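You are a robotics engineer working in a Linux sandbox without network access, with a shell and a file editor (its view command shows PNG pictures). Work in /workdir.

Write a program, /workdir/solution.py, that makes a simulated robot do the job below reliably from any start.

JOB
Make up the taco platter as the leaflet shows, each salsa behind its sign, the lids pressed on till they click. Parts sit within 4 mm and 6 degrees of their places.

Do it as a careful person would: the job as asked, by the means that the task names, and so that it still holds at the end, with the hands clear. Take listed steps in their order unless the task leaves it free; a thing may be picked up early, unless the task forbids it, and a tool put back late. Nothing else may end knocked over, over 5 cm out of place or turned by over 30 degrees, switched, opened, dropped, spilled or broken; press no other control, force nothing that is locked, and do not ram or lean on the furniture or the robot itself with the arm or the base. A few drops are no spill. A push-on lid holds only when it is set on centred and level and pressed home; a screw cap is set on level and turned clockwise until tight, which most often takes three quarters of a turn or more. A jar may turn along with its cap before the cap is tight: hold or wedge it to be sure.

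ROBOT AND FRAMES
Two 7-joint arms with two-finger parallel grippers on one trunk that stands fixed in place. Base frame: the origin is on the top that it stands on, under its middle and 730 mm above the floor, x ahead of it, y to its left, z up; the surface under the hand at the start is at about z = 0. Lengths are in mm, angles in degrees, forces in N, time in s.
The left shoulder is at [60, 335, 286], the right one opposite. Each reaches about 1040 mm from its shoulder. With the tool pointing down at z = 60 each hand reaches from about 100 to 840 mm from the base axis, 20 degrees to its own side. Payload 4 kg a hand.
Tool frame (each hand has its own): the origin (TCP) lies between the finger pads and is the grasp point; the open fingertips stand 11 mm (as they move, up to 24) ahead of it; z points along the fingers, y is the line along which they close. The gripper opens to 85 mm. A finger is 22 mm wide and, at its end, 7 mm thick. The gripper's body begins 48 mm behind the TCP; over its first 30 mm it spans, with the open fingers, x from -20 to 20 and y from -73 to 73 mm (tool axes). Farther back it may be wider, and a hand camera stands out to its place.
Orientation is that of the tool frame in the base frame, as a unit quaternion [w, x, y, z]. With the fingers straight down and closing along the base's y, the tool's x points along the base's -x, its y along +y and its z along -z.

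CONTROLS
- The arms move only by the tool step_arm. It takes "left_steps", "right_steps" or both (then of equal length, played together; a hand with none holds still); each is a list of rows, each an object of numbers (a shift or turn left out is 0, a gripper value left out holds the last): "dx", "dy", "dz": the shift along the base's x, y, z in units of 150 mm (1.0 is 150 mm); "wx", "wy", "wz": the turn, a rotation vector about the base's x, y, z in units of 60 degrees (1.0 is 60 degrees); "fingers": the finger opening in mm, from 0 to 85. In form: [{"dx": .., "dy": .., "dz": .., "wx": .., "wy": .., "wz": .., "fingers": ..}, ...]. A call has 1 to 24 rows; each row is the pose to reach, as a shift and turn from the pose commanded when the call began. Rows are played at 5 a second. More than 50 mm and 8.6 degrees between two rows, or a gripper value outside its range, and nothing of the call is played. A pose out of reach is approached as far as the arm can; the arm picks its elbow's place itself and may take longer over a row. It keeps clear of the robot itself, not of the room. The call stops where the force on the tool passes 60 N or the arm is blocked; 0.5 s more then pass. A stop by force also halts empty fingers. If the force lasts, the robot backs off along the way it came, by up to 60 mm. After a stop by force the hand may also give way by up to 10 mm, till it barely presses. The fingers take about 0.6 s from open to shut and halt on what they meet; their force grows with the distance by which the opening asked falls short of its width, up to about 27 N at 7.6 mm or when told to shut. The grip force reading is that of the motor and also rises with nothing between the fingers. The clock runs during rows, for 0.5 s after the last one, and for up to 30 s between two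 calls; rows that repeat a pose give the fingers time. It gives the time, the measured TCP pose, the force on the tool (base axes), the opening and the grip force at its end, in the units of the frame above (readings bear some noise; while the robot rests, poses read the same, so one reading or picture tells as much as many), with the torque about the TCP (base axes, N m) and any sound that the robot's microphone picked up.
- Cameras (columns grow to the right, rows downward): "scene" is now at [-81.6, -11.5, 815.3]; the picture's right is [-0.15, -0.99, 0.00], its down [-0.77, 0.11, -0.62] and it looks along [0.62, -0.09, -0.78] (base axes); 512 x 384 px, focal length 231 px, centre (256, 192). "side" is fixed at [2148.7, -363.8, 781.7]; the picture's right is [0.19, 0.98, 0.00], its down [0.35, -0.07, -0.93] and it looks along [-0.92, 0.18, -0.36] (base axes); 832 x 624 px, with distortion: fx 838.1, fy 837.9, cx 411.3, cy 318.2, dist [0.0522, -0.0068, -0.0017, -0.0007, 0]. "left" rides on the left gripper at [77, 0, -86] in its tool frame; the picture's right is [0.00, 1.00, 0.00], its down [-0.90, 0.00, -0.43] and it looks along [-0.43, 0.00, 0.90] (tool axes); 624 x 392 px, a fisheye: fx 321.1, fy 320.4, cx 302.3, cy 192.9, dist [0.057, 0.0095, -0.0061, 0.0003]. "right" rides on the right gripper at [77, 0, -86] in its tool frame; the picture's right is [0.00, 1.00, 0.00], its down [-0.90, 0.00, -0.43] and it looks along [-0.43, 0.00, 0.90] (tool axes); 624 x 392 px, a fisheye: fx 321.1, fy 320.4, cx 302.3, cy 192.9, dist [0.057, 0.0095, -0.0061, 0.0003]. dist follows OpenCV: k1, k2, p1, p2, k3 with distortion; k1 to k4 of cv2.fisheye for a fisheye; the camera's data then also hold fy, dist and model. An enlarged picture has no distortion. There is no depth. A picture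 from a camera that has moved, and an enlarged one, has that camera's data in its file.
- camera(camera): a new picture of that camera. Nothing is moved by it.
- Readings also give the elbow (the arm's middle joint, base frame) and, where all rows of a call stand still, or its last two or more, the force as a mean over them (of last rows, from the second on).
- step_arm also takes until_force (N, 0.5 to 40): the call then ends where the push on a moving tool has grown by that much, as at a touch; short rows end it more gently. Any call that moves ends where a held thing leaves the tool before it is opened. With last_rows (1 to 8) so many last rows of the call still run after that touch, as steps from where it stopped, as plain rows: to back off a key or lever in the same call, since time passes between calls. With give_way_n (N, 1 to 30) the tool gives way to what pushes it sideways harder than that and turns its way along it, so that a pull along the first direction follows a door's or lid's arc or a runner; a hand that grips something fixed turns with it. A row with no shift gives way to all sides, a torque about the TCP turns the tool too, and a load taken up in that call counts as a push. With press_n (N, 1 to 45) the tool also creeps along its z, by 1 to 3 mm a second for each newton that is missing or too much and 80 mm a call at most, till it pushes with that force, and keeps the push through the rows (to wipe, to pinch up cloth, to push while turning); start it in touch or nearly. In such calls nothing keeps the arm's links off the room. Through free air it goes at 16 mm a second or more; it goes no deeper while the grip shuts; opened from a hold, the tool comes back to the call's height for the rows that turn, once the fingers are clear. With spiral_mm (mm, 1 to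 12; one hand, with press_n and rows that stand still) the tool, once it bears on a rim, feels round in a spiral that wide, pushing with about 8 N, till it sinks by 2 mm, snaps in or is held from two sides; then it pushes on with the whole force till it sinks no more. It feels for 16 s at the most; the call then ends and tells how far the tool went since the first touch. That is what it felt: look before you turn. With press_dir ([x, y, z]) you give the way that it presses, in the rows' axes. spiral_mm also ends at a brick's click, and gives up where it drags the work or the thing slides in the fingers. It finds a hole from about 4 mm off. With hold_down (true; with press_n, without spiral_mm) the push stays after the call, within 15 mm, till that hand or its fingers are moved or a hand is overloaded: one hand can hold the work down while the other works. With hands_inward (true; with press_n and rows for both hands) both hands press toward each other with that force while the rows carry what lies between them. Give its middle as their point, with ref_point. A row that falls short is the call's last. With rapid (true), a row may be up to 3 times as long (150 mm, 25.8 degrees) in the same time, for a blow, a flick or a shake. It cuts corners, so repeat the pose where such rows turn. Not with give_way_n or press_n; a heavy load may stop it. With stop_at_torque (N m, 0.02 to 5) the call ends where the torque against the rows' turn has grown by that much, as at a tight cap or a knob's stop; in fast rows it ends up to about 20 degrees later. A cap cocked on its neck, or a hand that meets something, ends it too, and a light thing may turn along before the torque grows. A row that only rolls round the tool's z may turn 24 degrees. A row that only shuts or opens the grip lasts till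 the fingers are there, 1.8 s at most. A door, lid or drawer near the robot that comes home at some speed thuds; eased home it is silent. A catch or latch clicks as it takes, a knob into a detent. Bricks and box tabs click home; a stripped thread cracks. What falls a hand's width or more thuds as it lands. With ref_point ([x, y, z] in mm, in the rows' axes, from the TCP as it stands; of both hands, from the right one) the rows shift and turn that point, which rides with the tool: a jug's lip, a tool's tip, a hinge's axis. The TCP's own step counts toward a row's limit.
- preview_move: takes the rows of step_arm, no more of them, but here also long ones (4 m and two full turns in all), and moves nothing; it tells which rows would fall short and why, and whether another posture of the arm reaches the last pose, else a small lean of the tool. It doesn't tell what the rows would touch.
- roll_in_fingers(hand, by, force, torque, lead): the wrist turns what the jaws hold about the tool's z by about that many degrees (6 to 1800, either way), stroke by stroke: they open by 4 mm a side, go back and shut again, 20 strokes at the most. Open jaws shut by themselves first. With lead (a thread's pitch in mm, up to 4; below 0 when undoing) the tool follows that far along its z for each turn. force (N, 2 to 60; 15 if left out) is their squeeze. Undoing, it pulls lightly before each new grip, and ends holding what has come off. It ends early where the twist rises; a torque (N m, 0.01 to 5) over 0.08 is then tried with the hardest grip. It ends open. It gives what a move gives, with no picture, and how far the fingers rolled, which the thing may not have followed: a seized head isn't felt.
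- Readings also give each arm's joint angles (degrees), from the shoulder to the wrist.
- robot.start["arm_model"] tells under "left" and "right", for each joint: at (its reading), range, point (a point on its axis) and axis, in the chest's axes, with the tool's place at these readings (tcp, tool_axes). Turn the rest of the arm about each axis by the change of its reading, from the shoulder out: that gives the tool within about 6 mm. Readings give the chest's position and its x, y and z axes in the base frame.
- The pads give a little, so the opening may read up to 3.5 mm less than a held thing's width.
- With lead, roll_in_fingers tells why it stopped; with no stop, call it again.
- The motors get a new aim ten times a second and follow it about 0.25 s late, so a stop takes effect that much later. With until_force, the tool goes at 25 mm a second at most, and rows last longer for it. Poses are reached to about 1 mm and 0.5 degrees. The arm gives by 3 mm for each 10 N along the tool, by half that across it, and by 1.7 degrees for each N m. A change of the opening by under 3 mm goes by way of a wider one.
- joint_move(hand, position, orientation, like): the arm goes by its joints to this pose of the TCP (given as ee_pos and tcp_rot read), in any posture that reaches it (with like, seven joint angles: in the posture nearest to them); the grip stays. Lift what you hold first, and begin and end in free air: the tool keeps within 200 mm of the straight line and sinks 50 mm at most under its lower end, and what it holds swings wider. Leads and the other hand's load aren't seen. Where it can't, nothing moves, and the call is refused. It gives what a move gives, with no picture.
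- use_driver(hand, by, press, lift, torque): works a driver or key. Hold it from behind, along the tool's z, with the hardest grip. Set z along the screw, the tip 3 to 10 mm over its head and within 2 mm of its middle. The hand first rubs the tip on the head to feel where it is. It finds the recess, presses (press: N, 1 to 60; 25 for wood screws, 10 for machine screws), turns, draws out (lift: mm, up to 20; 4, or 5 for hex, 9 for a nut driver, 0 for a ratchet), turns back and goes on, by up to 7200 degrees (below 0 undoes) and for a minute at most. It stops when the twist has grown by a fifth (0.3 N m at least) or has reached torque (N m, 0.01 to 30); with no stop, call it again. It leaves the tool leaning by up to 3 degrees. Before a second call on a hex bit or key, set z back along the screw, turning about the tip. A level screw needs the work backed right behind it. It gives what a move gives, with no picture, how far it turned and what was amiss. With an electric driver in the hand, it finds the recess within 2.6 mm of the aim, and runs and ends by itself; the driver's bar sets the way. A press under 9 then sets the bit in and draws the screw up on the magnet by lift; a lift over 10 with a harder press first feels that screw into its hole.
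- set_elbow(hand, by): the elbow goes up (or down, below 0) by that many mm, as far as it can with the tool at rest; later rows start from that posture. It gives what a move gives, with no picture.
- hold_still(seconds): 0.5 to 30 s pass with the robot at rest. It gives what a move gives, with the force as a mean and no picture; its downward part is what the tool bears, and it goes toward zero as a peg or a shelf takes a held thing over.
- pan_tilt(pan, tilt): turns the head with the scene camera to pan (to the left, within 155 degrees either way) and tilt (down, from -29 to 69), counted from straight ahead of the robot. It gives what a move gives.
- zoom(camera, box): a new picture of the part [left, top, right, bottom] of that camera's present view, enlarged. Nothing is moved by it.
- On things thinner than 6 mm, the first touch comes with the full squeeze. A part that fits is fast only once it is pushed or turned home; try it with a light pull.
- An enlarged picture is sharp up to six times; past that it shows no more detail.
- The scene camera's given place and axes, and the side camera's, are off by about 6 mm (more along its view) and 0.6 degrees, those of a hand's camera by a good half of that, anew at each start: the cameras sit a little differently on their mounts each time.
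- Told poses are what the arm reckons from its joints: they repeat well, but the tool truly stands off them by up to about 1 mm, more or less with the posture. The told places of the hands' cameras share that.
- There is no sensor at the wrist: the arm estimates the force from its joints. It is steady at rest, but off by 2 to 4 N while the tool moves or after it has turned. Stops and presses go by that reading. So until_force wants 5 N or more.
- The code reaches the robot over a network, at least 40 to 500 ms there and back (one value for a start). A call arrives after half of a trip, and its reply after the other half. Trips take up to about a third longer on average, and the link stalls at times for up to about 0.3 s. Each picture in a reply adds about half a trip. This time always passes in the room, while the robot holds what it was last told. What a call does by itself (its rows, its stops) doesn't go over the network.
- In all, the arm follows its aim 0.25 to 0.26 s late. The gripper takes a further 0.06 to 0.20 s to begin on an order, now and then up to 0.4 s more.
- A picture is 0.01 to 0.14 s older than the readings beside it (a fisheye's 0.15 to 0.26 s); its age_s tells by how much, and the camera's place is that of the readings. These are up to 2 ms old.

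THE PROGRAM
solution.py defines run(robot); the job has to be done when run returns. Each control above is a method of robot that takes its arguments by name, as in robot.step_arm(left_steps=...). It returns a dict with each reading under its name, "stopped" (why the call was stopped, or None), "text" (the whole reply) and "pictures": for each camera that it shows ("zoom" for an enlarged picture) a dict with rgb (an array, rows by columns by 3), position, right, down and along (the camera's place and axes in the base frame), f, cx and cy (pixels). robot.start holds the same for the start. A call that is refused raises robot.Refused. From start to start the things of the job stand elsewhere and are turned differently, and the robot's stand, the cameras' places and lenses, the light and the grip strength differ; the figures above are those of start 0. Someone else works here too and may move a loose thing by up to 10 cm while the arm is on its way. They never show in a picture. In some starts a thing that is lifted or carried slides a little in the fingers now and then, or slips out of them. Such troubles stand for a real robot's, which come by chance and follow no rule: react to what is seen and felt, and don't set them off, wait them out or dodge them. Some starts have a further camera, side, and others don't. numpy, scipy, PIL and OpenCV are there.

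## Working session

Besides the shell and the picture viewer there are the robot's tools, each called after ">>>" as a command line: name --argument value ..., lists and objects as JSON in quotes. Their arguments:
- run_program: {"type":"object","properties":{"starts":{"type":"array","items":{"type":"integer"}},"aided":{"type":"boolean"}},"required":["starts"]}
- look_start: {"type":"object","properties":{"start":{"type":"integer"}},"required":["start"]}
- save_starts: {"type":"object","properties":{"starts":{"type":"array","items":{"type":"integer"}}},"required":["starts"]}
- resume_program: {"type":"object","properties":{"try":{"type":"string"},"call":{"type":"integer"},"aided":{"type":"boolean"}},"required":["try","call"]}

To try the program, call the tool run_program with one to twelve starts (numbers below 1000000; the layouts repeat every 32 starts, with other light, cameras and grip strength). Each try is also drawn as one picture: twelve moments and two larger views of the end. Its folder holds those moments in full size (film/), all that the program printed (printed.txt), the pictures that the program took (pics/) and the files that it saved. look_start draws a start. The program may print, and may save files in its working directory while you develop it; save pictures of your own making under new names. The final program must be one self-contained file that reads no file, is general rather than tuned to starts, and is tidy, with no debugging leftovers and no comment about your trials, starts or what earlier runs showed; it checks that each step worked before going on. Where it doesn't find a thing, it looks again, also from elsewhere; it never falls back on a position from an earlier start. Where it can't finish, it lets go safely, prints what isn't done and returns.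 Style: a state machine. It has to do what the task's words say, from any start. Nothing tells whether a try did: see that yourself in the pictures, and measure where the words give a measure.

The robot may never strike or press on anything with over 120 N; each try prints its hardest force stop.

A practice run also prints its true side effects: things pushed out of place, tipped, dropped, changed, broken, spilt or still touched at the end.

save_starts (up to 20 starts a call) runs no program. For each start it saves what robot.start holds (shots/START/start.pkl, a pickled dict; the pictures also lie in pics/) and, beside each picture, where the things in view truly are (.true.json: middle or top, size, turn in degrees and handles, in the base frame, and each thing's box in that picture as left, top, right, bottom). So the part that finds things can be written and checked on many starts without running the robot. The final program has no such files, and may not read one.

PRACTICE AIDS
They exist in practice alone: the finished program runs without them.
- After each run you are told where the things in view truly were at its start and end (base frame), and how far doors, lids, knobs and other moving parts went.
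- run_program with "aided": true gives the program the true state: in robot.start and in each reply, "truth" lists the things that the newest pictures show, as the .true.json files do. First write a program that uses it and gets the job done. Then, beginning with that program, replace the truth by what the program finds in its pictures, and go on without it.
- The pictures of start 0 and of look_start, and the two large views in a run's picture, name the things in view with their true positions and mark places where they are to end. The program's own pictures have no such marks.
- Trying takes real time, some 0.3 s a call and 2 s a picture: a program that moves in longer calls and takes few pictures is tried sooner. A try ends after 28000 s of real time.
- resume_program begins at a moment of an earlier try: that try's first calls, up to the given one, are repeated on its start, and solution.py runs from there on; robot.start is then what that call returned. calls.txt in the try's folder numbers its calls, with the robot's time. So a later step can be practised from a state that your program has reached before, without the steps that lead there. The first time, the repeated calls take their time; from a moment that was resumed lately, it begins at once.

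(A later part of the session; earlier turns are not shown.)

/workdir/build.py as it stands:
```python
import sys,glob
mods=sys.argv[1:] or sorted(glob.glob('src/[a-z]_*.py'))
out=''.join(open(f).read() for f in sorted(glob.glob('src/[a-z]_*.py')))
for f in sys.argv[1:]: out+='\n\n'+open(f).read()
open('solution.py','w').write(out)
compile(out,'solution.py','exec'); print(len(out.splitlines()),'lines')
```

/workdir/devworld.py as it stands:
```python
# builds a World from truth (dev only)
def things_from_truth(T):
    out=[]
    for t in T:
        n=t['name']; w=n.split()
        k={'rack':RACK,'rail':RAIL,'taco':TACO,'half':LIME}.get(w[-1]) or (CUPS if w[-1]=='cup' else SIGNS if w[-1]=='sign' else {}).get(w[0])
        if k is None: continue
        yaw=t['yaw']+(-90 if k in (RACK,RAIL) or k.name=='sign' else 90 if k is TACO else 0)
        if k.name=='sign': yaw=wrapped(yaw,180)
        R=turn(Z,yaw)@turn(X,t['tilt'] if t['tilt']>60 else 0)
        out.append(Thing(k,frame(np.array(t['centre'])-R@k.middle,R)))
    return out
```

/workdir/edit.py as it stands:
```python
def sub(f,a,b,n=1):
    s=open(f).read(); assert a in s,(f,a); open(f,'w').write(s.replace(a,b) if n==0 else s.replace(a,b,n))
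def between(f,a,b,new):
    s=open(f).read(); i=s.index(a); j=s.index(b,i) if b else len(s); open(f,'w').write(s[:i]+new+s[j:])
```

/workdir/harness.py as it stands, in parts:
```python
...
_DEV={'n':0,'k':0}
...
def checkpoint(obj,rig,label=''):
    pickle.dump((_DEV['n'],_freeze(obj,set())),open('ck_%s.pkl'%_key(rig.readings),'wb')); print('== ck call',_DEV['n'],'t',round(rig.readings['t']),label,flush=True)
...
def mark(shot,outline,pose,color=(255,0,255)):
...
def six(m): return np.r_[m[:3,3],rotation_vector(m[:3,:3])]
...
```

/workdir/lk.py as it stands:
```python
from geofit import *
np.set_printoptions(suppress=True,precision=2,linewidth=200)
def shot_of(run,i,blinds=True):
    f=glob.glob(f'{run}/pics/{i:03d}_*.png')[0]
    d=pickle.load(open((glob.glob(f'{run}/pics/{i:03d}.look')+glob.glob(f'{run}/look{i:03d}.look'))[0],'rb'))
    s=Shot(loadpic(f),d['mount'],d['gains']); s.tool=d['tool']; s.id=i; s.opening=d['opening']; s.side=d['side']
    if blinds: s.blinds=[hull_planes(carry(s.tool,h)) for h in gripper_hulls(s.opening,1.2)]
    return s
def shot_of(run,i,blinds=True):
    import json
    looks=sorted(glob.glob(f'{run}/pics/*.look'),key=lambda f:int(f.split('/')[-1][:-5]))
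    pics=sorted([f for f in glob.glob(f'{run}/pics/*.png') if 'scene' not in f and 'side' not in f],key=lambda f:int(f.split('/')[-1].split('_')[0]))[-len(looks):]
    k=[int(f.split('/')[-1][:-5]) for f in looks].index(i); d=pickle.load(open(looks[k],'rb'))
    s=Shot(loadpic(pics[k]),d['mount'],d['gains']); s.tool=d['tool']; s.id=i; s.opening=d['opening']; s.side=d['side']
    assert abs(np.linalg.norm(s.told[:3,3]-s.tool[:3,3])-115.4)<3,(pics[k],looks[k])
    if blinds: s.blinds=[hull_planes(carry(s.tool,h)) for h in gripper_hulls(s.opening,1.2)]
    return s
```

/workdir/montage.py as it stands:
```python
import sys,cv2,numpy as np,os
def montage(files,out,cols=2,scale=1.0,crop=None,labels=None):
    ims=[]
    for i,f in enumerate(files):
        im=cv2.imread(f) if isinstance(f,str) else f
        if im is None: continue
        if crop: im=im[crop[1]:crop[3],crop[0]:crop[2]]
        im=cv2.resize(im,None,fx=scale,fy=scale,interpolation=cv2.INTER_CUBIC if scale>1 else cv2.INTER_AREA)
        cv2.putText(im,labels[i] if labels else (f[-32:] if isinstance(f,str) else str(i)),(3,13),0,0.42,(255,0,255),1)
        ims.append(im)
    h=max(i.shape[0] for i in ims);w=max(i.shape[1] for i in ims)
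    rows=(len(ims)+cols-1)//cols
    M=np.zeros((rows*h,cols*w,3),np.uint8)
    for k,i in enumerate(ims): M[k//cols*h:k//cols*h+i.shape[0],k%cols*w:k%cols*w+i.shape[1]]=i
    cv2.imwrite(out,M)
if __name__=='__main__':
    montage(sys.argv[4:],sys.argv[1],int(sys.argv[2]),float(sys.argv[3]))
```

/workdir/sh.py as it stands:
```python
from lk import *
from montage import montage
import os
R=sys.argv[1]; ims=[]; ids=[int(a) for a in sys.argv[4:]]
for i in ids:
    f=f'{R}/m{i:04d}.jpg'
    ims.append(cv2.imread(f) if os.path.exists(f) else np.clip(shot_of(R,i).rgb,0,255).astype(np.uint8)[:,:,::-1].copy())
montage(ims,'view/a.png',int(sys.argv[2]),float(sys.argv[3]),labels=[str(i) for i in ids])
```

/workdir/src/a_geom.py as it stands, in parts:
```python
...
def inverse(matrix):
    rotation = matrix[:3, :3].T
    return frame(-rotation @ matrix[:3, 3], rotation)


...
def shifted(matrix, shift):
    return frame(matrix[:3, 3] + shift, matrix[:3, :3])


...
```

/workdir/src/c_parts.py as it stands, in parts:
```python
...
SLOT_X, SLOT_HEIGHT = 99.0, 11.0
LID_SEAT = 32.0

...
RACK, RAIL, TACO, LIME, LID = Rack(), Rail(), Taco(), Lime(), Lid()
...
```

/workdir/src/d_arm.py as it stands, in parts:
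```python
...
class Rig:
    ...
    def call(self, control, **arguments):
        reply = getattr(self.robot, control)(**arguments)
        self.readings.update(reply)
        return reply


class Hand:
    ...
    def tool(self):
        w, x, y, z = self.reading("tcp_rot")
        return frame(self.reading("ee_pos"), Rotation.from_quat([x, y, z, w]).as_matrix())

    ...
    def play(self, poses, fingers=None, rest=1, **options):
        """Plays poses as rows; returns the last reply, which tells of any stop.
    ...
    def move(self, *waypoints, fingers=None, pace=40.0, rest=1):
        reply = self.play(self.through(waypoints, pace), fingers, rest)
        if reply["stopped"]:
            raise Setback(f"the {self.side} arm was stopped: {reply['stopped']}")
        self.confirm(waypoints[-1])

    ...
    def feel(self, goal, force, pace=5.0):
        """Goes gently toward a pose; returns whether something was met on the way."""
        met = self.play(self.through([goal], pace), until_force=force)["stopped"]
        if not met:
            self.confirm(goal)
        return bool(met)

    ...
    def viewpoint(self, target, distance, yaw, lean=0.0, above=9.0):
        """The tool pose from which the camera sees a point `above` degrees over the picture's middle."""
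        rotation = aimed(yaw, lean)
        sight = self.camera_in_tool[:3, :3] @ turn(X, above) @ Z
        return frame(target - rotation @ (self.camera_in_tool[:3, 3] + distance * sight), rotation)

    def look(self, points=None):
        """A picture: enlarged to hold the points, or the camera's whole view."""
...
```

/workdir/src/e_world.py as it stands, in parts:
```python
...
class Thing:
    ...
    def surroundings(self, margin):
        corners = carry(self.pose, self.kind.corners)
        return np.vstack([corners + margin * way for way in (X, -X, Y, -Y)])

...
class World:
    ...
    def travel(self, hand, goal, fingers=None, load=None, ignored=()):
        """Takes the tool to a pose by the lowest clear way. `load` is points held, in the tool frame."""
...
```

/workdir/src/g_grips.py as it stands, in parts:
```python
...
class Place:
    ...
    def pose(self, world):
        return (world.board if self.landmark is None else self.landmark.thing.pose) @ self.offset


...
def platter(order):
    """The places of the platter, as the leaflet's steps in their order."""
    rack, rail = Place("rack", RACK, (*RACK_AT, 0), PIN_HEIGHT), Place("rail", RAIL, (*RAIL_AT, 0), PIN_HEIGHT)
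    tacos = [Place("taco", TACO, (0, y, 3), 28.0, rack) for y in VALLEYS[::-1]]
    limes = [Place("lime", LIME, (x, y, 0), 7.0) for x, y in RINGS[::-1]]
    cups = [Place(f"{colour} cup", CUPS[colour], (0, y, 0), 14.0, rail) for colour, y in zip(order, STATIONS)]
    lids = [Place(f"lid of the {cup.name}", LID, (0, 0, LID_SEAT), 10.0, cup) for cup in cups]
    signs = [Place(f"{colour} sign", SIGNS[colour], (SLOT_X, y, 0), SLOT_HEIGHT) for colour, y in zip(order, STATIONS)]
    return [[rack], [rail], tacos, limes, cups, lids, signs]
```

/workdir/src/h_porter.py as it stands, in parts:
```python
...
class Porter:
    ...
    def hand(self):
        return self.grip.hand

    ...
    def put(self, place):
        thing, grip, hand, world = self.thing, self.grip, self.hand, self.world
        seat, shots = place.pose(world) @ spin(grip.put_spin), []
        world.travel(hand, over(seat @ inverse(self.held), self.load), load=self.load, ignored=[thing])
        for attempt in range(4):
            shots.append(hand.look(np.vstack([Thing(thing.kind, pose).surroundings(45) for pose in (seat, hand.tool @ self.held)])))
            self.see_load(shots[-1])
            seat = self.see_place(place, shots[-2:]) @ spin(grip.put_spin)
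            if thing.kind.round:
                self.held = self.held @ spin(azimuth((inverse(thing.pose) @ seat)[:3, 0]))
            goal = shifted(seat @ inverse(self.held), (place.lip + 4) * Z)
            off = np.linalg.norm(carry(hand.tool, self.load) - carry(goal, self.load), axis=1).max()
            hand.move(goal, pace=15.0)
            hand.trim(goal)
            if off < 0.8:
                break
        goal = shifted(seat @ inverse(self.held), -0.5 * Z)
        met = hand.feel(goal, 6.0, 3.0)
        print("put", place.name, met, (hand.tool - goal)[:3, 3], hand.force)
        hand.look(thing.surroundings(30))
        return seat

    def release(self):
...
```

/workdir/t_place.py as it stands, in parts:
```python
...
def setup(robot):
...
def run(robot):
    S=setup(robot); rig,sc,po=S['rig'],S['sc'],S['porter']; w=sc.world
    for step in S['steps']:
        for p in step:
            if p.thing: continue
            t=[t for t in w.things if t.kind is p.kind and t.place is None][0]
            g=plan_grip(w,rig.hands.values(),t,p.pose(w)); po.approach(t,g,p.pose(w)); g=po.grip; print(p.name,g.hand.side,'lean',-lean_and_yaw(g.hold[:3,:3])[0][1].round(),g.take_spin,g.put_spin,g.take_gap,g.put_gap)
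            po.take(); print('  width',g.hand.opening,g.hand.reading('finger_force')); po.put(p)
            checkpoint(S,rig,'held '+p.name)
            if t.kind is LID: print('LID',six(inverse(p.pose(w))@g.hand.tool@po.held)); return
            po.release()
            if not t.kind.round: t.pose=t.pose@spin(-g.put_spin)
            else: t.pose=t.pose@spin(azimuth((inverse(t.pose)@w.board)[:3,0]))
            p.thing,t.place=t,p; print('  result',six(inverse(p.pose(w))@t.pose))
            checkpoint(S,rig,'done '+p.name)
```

```bash
cd /workdir && R=runs/014_start2; tail -8 $R/log.txt | cut -c1-170; cat > t_lid.py <<'E'
def run(robot):
    S=setup(robot); rig,sc,po=S['rig'],S['sc'],S['porter']; w=sc.world; h=po.hand; p=S['steps'][5][0]
    for k in range(5):
        r=h.play([shifted(h.aim,-1.5*Z)],rest=3); print(h.tool[:3,3],h.force,r.get('left_mean force'),r['stopped'])
    print(r['text'])
    mark(s:=h.look(po.thing.surroundings(20)),LID.outline,h.tool@po.held)
    h.move(shifted(h.tool,3*Z)); po.release(); print('lid vs cup',six(inverse(p.landmark.thing.pose)@po.thing.pose))
    c=po.thing.middle
    for yaw,lean in ((-60,-25),(20,-25)):
        w.travel(h,h.viewpoint(c,170,yaw,lean,0),fingers=85); s=h.look(po.thing.surroundings(25)); print(s.id)
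    po.thing.place=p; p.thing=po.thing; checkpoint(S,rig,'lid')
E
python build.py harness.py devworld.py t_place.py t_lid.py
```

```text
480 560.7 step_arm l 13 {} [615.4, -137.3, 121.9] F [-1.2, 0.1, 1.0] w 58.8 39.9 elb [315.  74. 502.] None []
482 562.1 step_arm l 3 {} [615.6, -137.2, 97.0] F [0.4, -0.7, -0.1] w 58.8 40.7 elb [318.  70. 493.] None []
484 563.3 step_arm l 2 {} [614.6, -137.4, 97.3] F [0.3, -0.8, -0.1] w 58.8 40.6 elb [317.  72. 496.] None []
485 564.3 step_arm l 2 {} [615.4, -136.7, 97.6] F [0.0, -0.3, -0.6] w 58.8 40.3 elb [320.  73. 494.] None []
486 565.3 step_arm l 2 {} [615.2, -136.7, 97.6] F [0.0, -0.3, -0.6] w 58.8 40.1 elb [320.  72. 494.] None []
487 566.3 step_arm l 2 {} [615.2, -136.7, 97.6] F [0.0, -0.4, -0.5] w 58.8 40.7 elb [320.  72. 494.] None []
489 567.4 step_arm l 2 {} [615.2, -136.7, 97.6] F [0.0, -0.3, -0.6] w 58.8 40.5 elb [320.  72. 494.] None []
490 569.2 step_arm l 6 {'until_force': 6.0} [615.4, -136.9, 84.6] F [0.5, 0.7, 3.4] w 58.8 41.1 elb [319.  69. 490.] None ['heard: snap']
1669 lines
```

>>> resume_program --try "014_start2" --call 491 --aided true

```text
start 2: the program crashed; ended at 584 s after 12 calls; force stops 0; side effects: none; picture: runs/015_start2/film.png
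truly, at the start (base frame, mm): serving board middle [565.0, -25.0, 28.0], turned 90.0 degrees; steel taco rack middle [317.0, -394.0, 27.0], turned 101.0 degrees; black salsa rail middle [380.0, -25.0, 19.0], turned 90.0 degrees; beef taco middle [604.0, -471.0, 38.0], turned -111.0 degrees; beef taco middle [605.0, -345.0, 38.0], turned 90.0 degrees; beef taco middle [605.0, -265.0, 38.0], turned 90.0 degrees; lime half middle [496.0, -480.0, 24.0], turned -159.0 degrees; lime half middle [468.0, -295.0, 24.0], turned -163.0 degrees; red salsa cup middle [555.0, 210.0, 33.0], turned 90.0 degrees; red salsa sign middle [550.0, 390.0, 34.0], turned 90.0 degrees; green salsa cup middle [603.0, 480.0, 21.0], turned -144.0 degrees; green salsa sign middle [400.0, 390.0, 34.0], turned 90.0 degrees; orange salsa cup middle [555.0, 298.0, 33.0], turned 90.0 degrees; orange salsa sign middle [625.0, 390.0, 34.0], turned 90.0 degrees; white salsa cup middle [348.0, 475.0, 21.0], turned 85.0 degrees; white salsa sign middle [475.0, 390.0, 34.0], turned 90.0 degrees
truly, at the end (base frame, mm): serving board middle [565.0, -25.0, 28.0], turned 90.0 degrees; steel taco rack middle [517.0, -67.0, 44.0], turned 90.0 degrees; black salsa rail middle [617.0, -25.0, 35.0], turned 90.0 degrees; beef taco middle [521.0, -3.0, 57.0], turned -90.0 degrees; beef taco middle [520.0, -67.0, 57.0], turned 90.0 degrees; beef taco middle [519.0, -133.0, 57.0], turned 90.0 degrees; lime half middle [548.0, 106.0, 40.0], turned -89.0 degrees; lime half middle [487.0, 105.0, 40.0], turned -122.0 degrees; red salsa cup middle [619.0, -137.0, 49.0], turned 60.0 degrees; red salsa sign middle [550.0, 390.0, 34.0], turned 90.0 degrees; green salsa cup middle [617.0, -61.0, 49.0], turned 107.0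 degrees; green salsa sign middle [400.0, 390.0, 34.0], turned 90.0 degrees; orange salsa cup middle [618.0, 12.0, 49.0], turned 61.0 degrees; orange salsa sign middle [625.0, 390.0, 34.0], turned 90.0 degrees; white salsa cup middle [617.0, 87.0, 49.0], turned 112.0 degrees; white salsa sign middle [475.0, 390.0, 34.0], turned 90.0 degrees
restored 0.3 /workdir/runs/014_start2/ck_569.2_615.4_-344.0.pkl [ 569.3  615.6 -344. ]
[ 615.8 -137.2   84.4] [-0.9  1.3  4.9] [-0.76, 1.37, 4.99] None
[ 615.8 -137.3   84.3] [-0.3  1.9  6.7] [-0.23, 1.89, 6.73] None
[ 615.8 -137.4   84.3] [-0.7  2.   7.7] [-0.65, 2.25, 7.74] None
[ 616.  -137.5   84.3] [-1.4  2.8 10.2] [-1.57, 2.96, 10.2] None
[ 616.1 -137.5   84.3] [-1.5  1.4 11.1] [-1.47, 1.44, 11.2] None
t: 576.3
left_ee_pos: [616.1, -137.5, 84.3]
left_tcp_rot: [0.004, 0.991, 0.001, 0.137]
left_wrist_force: [-1.5, 1.4, 11.1]
left_mean force: [-1.47, 1.44, 11.2]
left_ft_torque: [0.1, 0.17, -0.08]
left_width: 58.8
left_finger_force: 40.7
left_joint angles: [46.0, 60.8, 4.4, 49.4, 7.9, 58.4, -47.9]
left_elbow: [319.0, 68.8, 491.1]
right_ee_pos: [400.0, -344.0, 321.0]
right_tcp_rot: [-0.002, 1.0, -0.003, -0.003]
right_wrist_force: [1.7, 0.1, -0.6]
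right_mean force: [1.59, 0.12, -0.59]
right_ft_torque: [0.1, 0.22, 0.06]
right_width: 85.2
right_finger_force: 0.1
right_joint angles: [28.6, 4.9, 34.7, 99.6, -3.1, 76.8, 6.5]
right_elbow: [97.9, -317.1, 705.1]
left joints allow a turn about the tool's z of: [240.0, -150.0]
chest position: [-0.0, 0.2, 285.8]
chest axes: [[1.0, 0.0, 0.0002], [0.0, 1.0, 0.0], [-0.0002, 0.0, 1.0]]
head pan, tilt: [0.0, 49.5]
  measure 502 lid [-0.08  0.03  0.34 -0.01  0.1  -0.  ] merit 0.38 
lid vs cup [ 0.88 -0.74 33.36 -0.06 -0.5   0.  ]
Traceback (most recent call last):
  File "solution.py", line 1668, in run
    w.travel(h,h.viewpoint(c,170,yaw,lean,0),fingers=85); s=h.look(po.thing.surroundings(25)); print(s.id)
    ~~~~~~~~^^^^^^^^^^^^^^^^^^^^^^^^^^^^^^^^^^^^^^^^^^^^
  File "solution.py", line 1087, in travel
    hand.move(*best[1], fingers=fingers)
    ~~~~~~~~~^^^^^^^^^^^^^^^^^^^^^^^^^^^
  File "solution.py", line 900, in move
    self.confirm(waypoints[-1])
    ~~~~~~~~~~~~^^^^^^^^^^^^^^^
  File "solution.py", line 904, in confirm
    raise Setback(f"the {self.side} arm fell short")
<run_path>.Setback: the left arm fell short
```

```bash
cd /workdir && cat > t_lid.py <<'E'
def run(robot):
    S=setup(robot); rig,sc,po=S['rig'],S['sc'],S['porter']; w=sc.world; h=po.hand; p=S['steps'][5][0]
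    def rows(d,n=3,**k):
        r=rig.call('step_arm',left_steps=[dict(dx=d[0]/150,dy=d[1]/150,dz=d[2]/150)]*n,**k); h.aim=h.tool; print(h.tool[:3,3],h.force,r.get('heard')); return r
    rows((0,0,-3))
    for k in range(14):
        r=rows((0,0,-1))
        if 'snap' in r['text']: print(list(r)); break
    rows((0,0,3)); rows((0,0,6)); h.look(po.thing.surroundings(30)); print([t for t in _DEV['truth'] if 'red salsa cup' in t['name']])
    rows((0,0,-8))
E
python build.py harness.py devworld.py t_place.py t_lid.py
```

```text
1668 lines
```

>>> resume_program --try "014_start2" --call 489 --aided true

```text
start 2: the program ran to its end; ended at 586 s after 16 calls; force stops 0; side effects: tp lid1 is still touched; picture: runs/016_start2/film.png
truly, at the start (base frame, mm): serving board middle [565.0, -25.0, 28.0], turned 90.0 degrees; steel taco rack middle [317.0, -394.0, 27.0], turned 101.0 degrees; black salsa rail middle [380.0, -25.0, 19.0], turned 90.0 degrees; beef taco middle [604.0, -471.0, 38.0], turned -111.0 degrees; beef taco middle [605.0, -345.0, 38.0], turned 90.0 degrees; beef taco middle [605.0, -265.0, 38.0], turned 90.0 degrees; lime half middle [496.0, -480.0, 24.0], turned -159.0 degrees; lime half middle [468.0, -295.0, 24.0], turned -163.0 degrees; red salsa cup middle [555.0, 210.0, 33.0], turned 90.0 degrees; red salsa sign middle [550.0, 390.0, 34.0], turned 90.0 degrees; green salsa cup middle [603.0, 480.0, 21.0], turned -144.0 degrees; green salsa sign middle [400.0, 390.0, 34.0], turned 90.0 degrees; orange salsa cup middle [555.0, 298.0, 33.0], turned 90.0 degrees; orange salsa sign middle [625.0, 390.0, 34.0], turned 90.0 degrees; white salsa cup middle [348.0, 475.0, 21.0], turned 85.0 degrees; white salsa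 sign middle [475.0, 390.0, 34.0], turned 90.0 degrees
truly, at the end (base frame, mm): serving board middle [565.0, -25.0, 28.0], turned 90.0 degrees; steel taco rack middle [517.0, -67.0, 44.0], turned 90.0 degrees; black salsa rail middle [617.0, -25.0, 35.0], turned 90.0 degrees; beef taco middle [521.0, -3.0, 57.0], turned -90.0 degrees; beef taco middle [520.0, -67.0, 57.0], turned 90.0 degrees; beef taco middle [519.0, -133.0, 57.0], turned 90.0 degrees; lime half middle [548.0, 106.0, 40.0], turned -89.0 degrees; lime half middle [487.0, 105.0, 40.0], turned -122.0 degrees; red salsa cup middle [618.0, -137.0, 49.0], turned 60.0 degrees; red salsa sign middle [550.0, 390.0, 34.0], turned 90.0 degrees; green salsa cup middle [617.0, -61.0, 49.0], turned 107.0 degrees; green salsa sign middle [400.0, 390.0, 34.0], turned 90.0 degrees; orange salsa cup middle [618.0, 12.0, 49.0], turned 61.0 degrees; orange salsa sign middle [625.0, 390.0, 34.0], turned 90.0 degrees; white salsa cup middle [617.0, 87.0, 49.0], turned 112.0 degrees; white salsa sign middle [475.0, 390.0, 34.0], turned 90.0 degrees
restored 2.0 /workdir/runs/014_start2/ck_569.2_615.4_-344.0.pkl [ 567.4  615.2 -344. ]
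[ 614.8 -136.6   93.7] [ 0.6 -0.8  0.6] None
[ 615.  -136.5   92.6] [0.2 0.  0.2] None
[ 615.  -136.6   91.9] [-0.2 -0.2 -0.3] None
[ 614.9 -136.7   90.8] [-0.1  0.4  0.1] None
[ 615.2 -136.7   89.9] [ 0.1  0.1 -0.3] None
[ 615.1 -136.8   88.7] [0.  0.1 0.3] None
[ 615.4 -136.7   87.7] [ 0.1 -0.8  0.6] None
[ 615.  -136.6   86.5] [ 0.  -0.5  1.4] None
[ 614.9 -137.2   85.7] [ 0.1 -0.2  1.7] None
[ 615.  -137.3   85.5] [ 0.4 -0.2  3.1] None
[ 614.9 -137.3   85.3] [ 0.2 -0.2  3.5] None
  call 503 None ['heard: snap']
[ 615.4 -136.8   84.5] [ 0.8 -0.1  4.2] snap
['stopped', 'text', 't', 'left_ee_pos', 'left_tcp_rot', 'left_wrist_force', 'left_mean force', 'left_ft_torque', 'left_width', 'left_finger_force', 'left_joint angles', 'left_elbow', 'right_ee_pos', 'right_tcp_rot', 'right_wrist_force', 'right_mean force', 'right_ft_torque', 'right_width', 'right_finger_force', 'right_joint angles', 'right_elbow', "left joints allow a turn about the tool's z of", 'chest position', 'chest axes', 'head pan, tilt', 'heard', 'truth', 'pictures']
[ 615.2 -136.9   86.3] [ 0.2  0.5 -0.1] None
[ 615.  -136.6   92.5] [ 1.3 -0.3 -1.4] None
[{'name': 'red salsa cup', 'centre': [618.0, -137.0, 57.0], 'size': [54.0, 54.0, 42.0], 'yaw': 60.0, 'tilt': 0, 'foot_top_z': [36.0, 78.0]}]
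[ 615.5 -137.    84.7] [-0.2 -0.2 -0.4] None
```

```bash
cd /workdir && python - <<'E'
from edit import *
sub('src/c_parts.py','LID_SEAT = 32.0','LID_SEAT = 33.0')
sub('src/g_grips.py','(0, 0, LID_SEAT), 10.0','(0, 0, LID_SEAT), 9.0')
sub('src/h_porter.py','''        print("put",''','''        if thing.kind is LID:
            for force in (7, 7, 7):
                if hand.rig.readings.get("heard") != "snap":
                    hand.feel(shifted(hand.tool, -9 * Z), force, 1.5)
        print("put",''')
sub('src/d_arm.py','''        self.readings.update(reply)''','''        self.readings.update(reply, heard=reply.get("heard"))''')
sub('t_place.py',"""            if t.kind is LID: print('LID',six(inverse(p.pose(w))@g.hand.tool@po.held)); return
""","")
E
python build.py harness.py devworld.py t_place.py
```

```text
1659 lines
```

>>> resume_program --try "014_start2" --call 468 --aided true

```text
start 2: the program crashed; ended at 696 s after 128 calls; force stops 0; side effects: none; picture: runs/017_start2/film.png
truly, at the start (base frame, mm): serving board middle [565.0, -25.0, 28.0], turned 90.0 degrees; steel taco rack middle [317.0, -394.0, 27.0], turned 101.0 degrees; black salsa rail middle [380.0, -25.0, 19.0], turned 90.0 degrees; beef taco middle [604.0, -471.0, 38.0], turned -111.0 degrees; beef taco middle [605.0, -345.0, 38.0], turned 90.0 degrees; beef taco middle [605.0, -265.0, 38.0], turned 90.0 degrees; lime half middle [496.0, -480.0, 24.0], turned -159.0 degrees; lime half middle [468.0, -295.0, 24.0], turned -163.0 degrees; red salsa cup middle [555.0, 210.0, 33.0], turned 90.0 degrees; red salsa sign middle [550.0, 390.0, 34.0], turned 90.0 degrees; green salsa cup middle [603.0, 480.0, 21.0], turned -144.0 degrees; green salsa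 sign middle [400.0, 390.0, 34.0], turned 90.0 degrees; orange salsa cup middle [555.0, 298.0, 33.0], turned 90.0 degrees; orange salsa sign middle [625.0, 390.0, 34.0], turned 90.0 degrees; white salsa cup middle [348.0, 475.0, 21.0], turned 85.0 degrees; white salsa sign middle [475.0, 390.0, 34.0], turned 90.0 degrees
truly, at the end (base frame, mm): serving board middle [565.0, -25.0, 28.0], turned 90.0 degrees; steel taco rack middle [517.0, -67.0, 44.0], turned 90.0 degrees; black salsa rail middle [617.0, -25.0, 35.0], turned 90.0 degrees; beef taco middle [521.0, -3.0, 57.0], turned -90.0 degrees; beef taco middle [520.0, -67.0, 57.0], turned 90.0 degrees; beef taco middle [519.0, -133.0, 57.0], turned 90.0 degrees; lime half middle [548.0, 106.0, 40.0], turned -89.0 degrees; lime half middle [487.0, 105.0, 40.0], turned -122.0 degrees; red salsa cup middle [618.0, -137.0, 49.0], turned 60.0 degrees; red salsa sign middle [662.0, -136.0, 50.0], turned 90.0 degrees; green salsa cup middle [617.0, -61.0, 49.0], turned 107.0 degrees; green salsa sign middle [400.0, 390.0, 34.0], turned 90.0 degrees; orange salsa cup middle [618.0, 12.0, 49.0], turned 61.0 degrees; orange salsa sign middle [625.0, 390.0, 34.0], turned 90.0 degrees; white salsa cup middle [617.0, 87.0, 49.0], turned 112.0 degrees; white salsa sign middle [475.0, 390.0, 34.0], turned 90.0 degrees
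dth 58.0 36.4
  load 557 [-0.26 -0.02  0.51  0.35  0.18 -0.  ] merit -0.54 
  place [-0.37  0.34  0.18  0.    0.   -0.  ] (0.7623966712707445, 100)
  load 560 [ 0.52 -0.04  0.13  0.19 -0.27  0.  ] merit -0.07 
  place [-0.43  0.19 -0.32 -0.    0.    0.  ] (0.6811706986500383, 100)
  load 562 [ 0.1   0.17  0.26  0.04 -0.04  0.  ] merit -0.44 
  place [-0.22  0.04 -0.07 -0.   -0.01  0.  ] (0.6549437717734172, 100)
  call 564 stopped in row 6 (left hand): the force on the tool changed by as much as was asked; the commanded pose now lies on the row's line, as far along as the tool got ['heard: snap']
put lid of the white cup True [ 0.09 -0.06  1.98] [-0.3  0.5  1.9]
== ck call 565 t 660 held lid of the white cup
  measure 569 lid [ 0.24 -0.12 -0.46  0.23 -0.28 -0.  ] merit 0.42 
  result [-0.09 -0.35  0.95 -0.23 -0.25  0.  ]
== ck call 569 t 664 done lid of the white cup
  measure 571 sign [-0.16  0.18 -0.15  0.    0.   -0.  ] merit 0.52 truth red salsa sign d=[-0.2  0.2 -0.2] tilt 0.0/0
  measure 574 sign [-0.89 -0.11 -2.95 -0.15  1.38  0.02] merit 0.47 truth red salsa sign d=[-0.5  0.1 -3.1] tilt 1.4/0
red sign left lean 26.0 0 0 9.0 9.0
  width 50.0 36.4
  load 582 [ 0.66 -0.    0.14  0.03 -1.52  0.09] merit 0.43 truth red salsa sign d=[-0.6  0.5 -3.5] tilt 1.7/2
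  place [-0.78 -1.02  0.27 -0.04 -0.01 -0.13] (0.8768734580749803, 121)
  load 587 [ 0.11 -0.    0.05 -0.01  0.08 -0.07] merit 0.50 truth red salsa sign d=[-0.7  0.2 -2.9] tilt 0.2/0
  place [-0.74 -0.98  0.13 -0.04 -0.01 -0.15] (0.7959040362540525, 76)
put red sign False [-0.5   0.24  0.14] [-0.2  0.1 -0.4]
== ck call 592 t 692 held red sign
  measure 596 sign [0. 0. 0. 0. 0. 0.] merit 0.00 truth red salsa sign d=[ 1.8 -0.  -0.2] tilt 0.2/6
Traceback (most recent call last):
  File "solution.py", line 1655, in run
    po.release()
    ~~~~~~~~~~^^
  File "solution.py", line 1516, in release
    self.measure(self.thing, [hand.look(self.thing.surroundings(25))])
    ~~~~~~~~~~~~^^^^^^^^^^^^^^^^^^^^^^^^^^^^^^^^^^^^^^^^^^^^^^^^^^^^^^
  File "solution.py", line 1621, in measure
    try: m(self,thing,shots)
         ~^^^^^^^^^^^^^^^^^^
  File "solution.py", line 1432, in measure
    raise Setback(f"the {thing.kind.name} is not where it was")
<run_path>.Setback: the sign is not where it was
```

```bash
cd /workdir && R=runs/017_start2; grep "snap\|result\|put" $R/printed.txt | cut -c1-50,150-220; python sh.py $R 3 0.8 571 574 582 587 592 596
```

```text
  call 491 None ['heard: snap']
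put lid of the red cup False [ 0.01 -0.1   2.27] [
  result [-0.27 -0.47  1.88 -0.04 -0.52  0.  ]
  call 513 None ['heard: snap']
put lid of the green cup False [ 0.3  -0.36  1.73]
  result [-0.15  0.73  0.97 -0.18 -0.18  0.  ]
  call 537 None ['heard: snap']
put lid of the orange cup False [ 0.02 -0.19  2.12
  result [ 0.04 -0.3   1.65 -0.17 -0.14  0.  ]
  call 564 stopped in row 6 (left hand): the force along as the tool got ['heard: snap']
put lid of the white cup True [ 0.09 -0.06  1.98] 
  result [-0.09 -0.35  0.95 -0.23 -0.25  0.  ]
put red sign False [-0.5   0.24  0.14] [-0.2  0.1 
```

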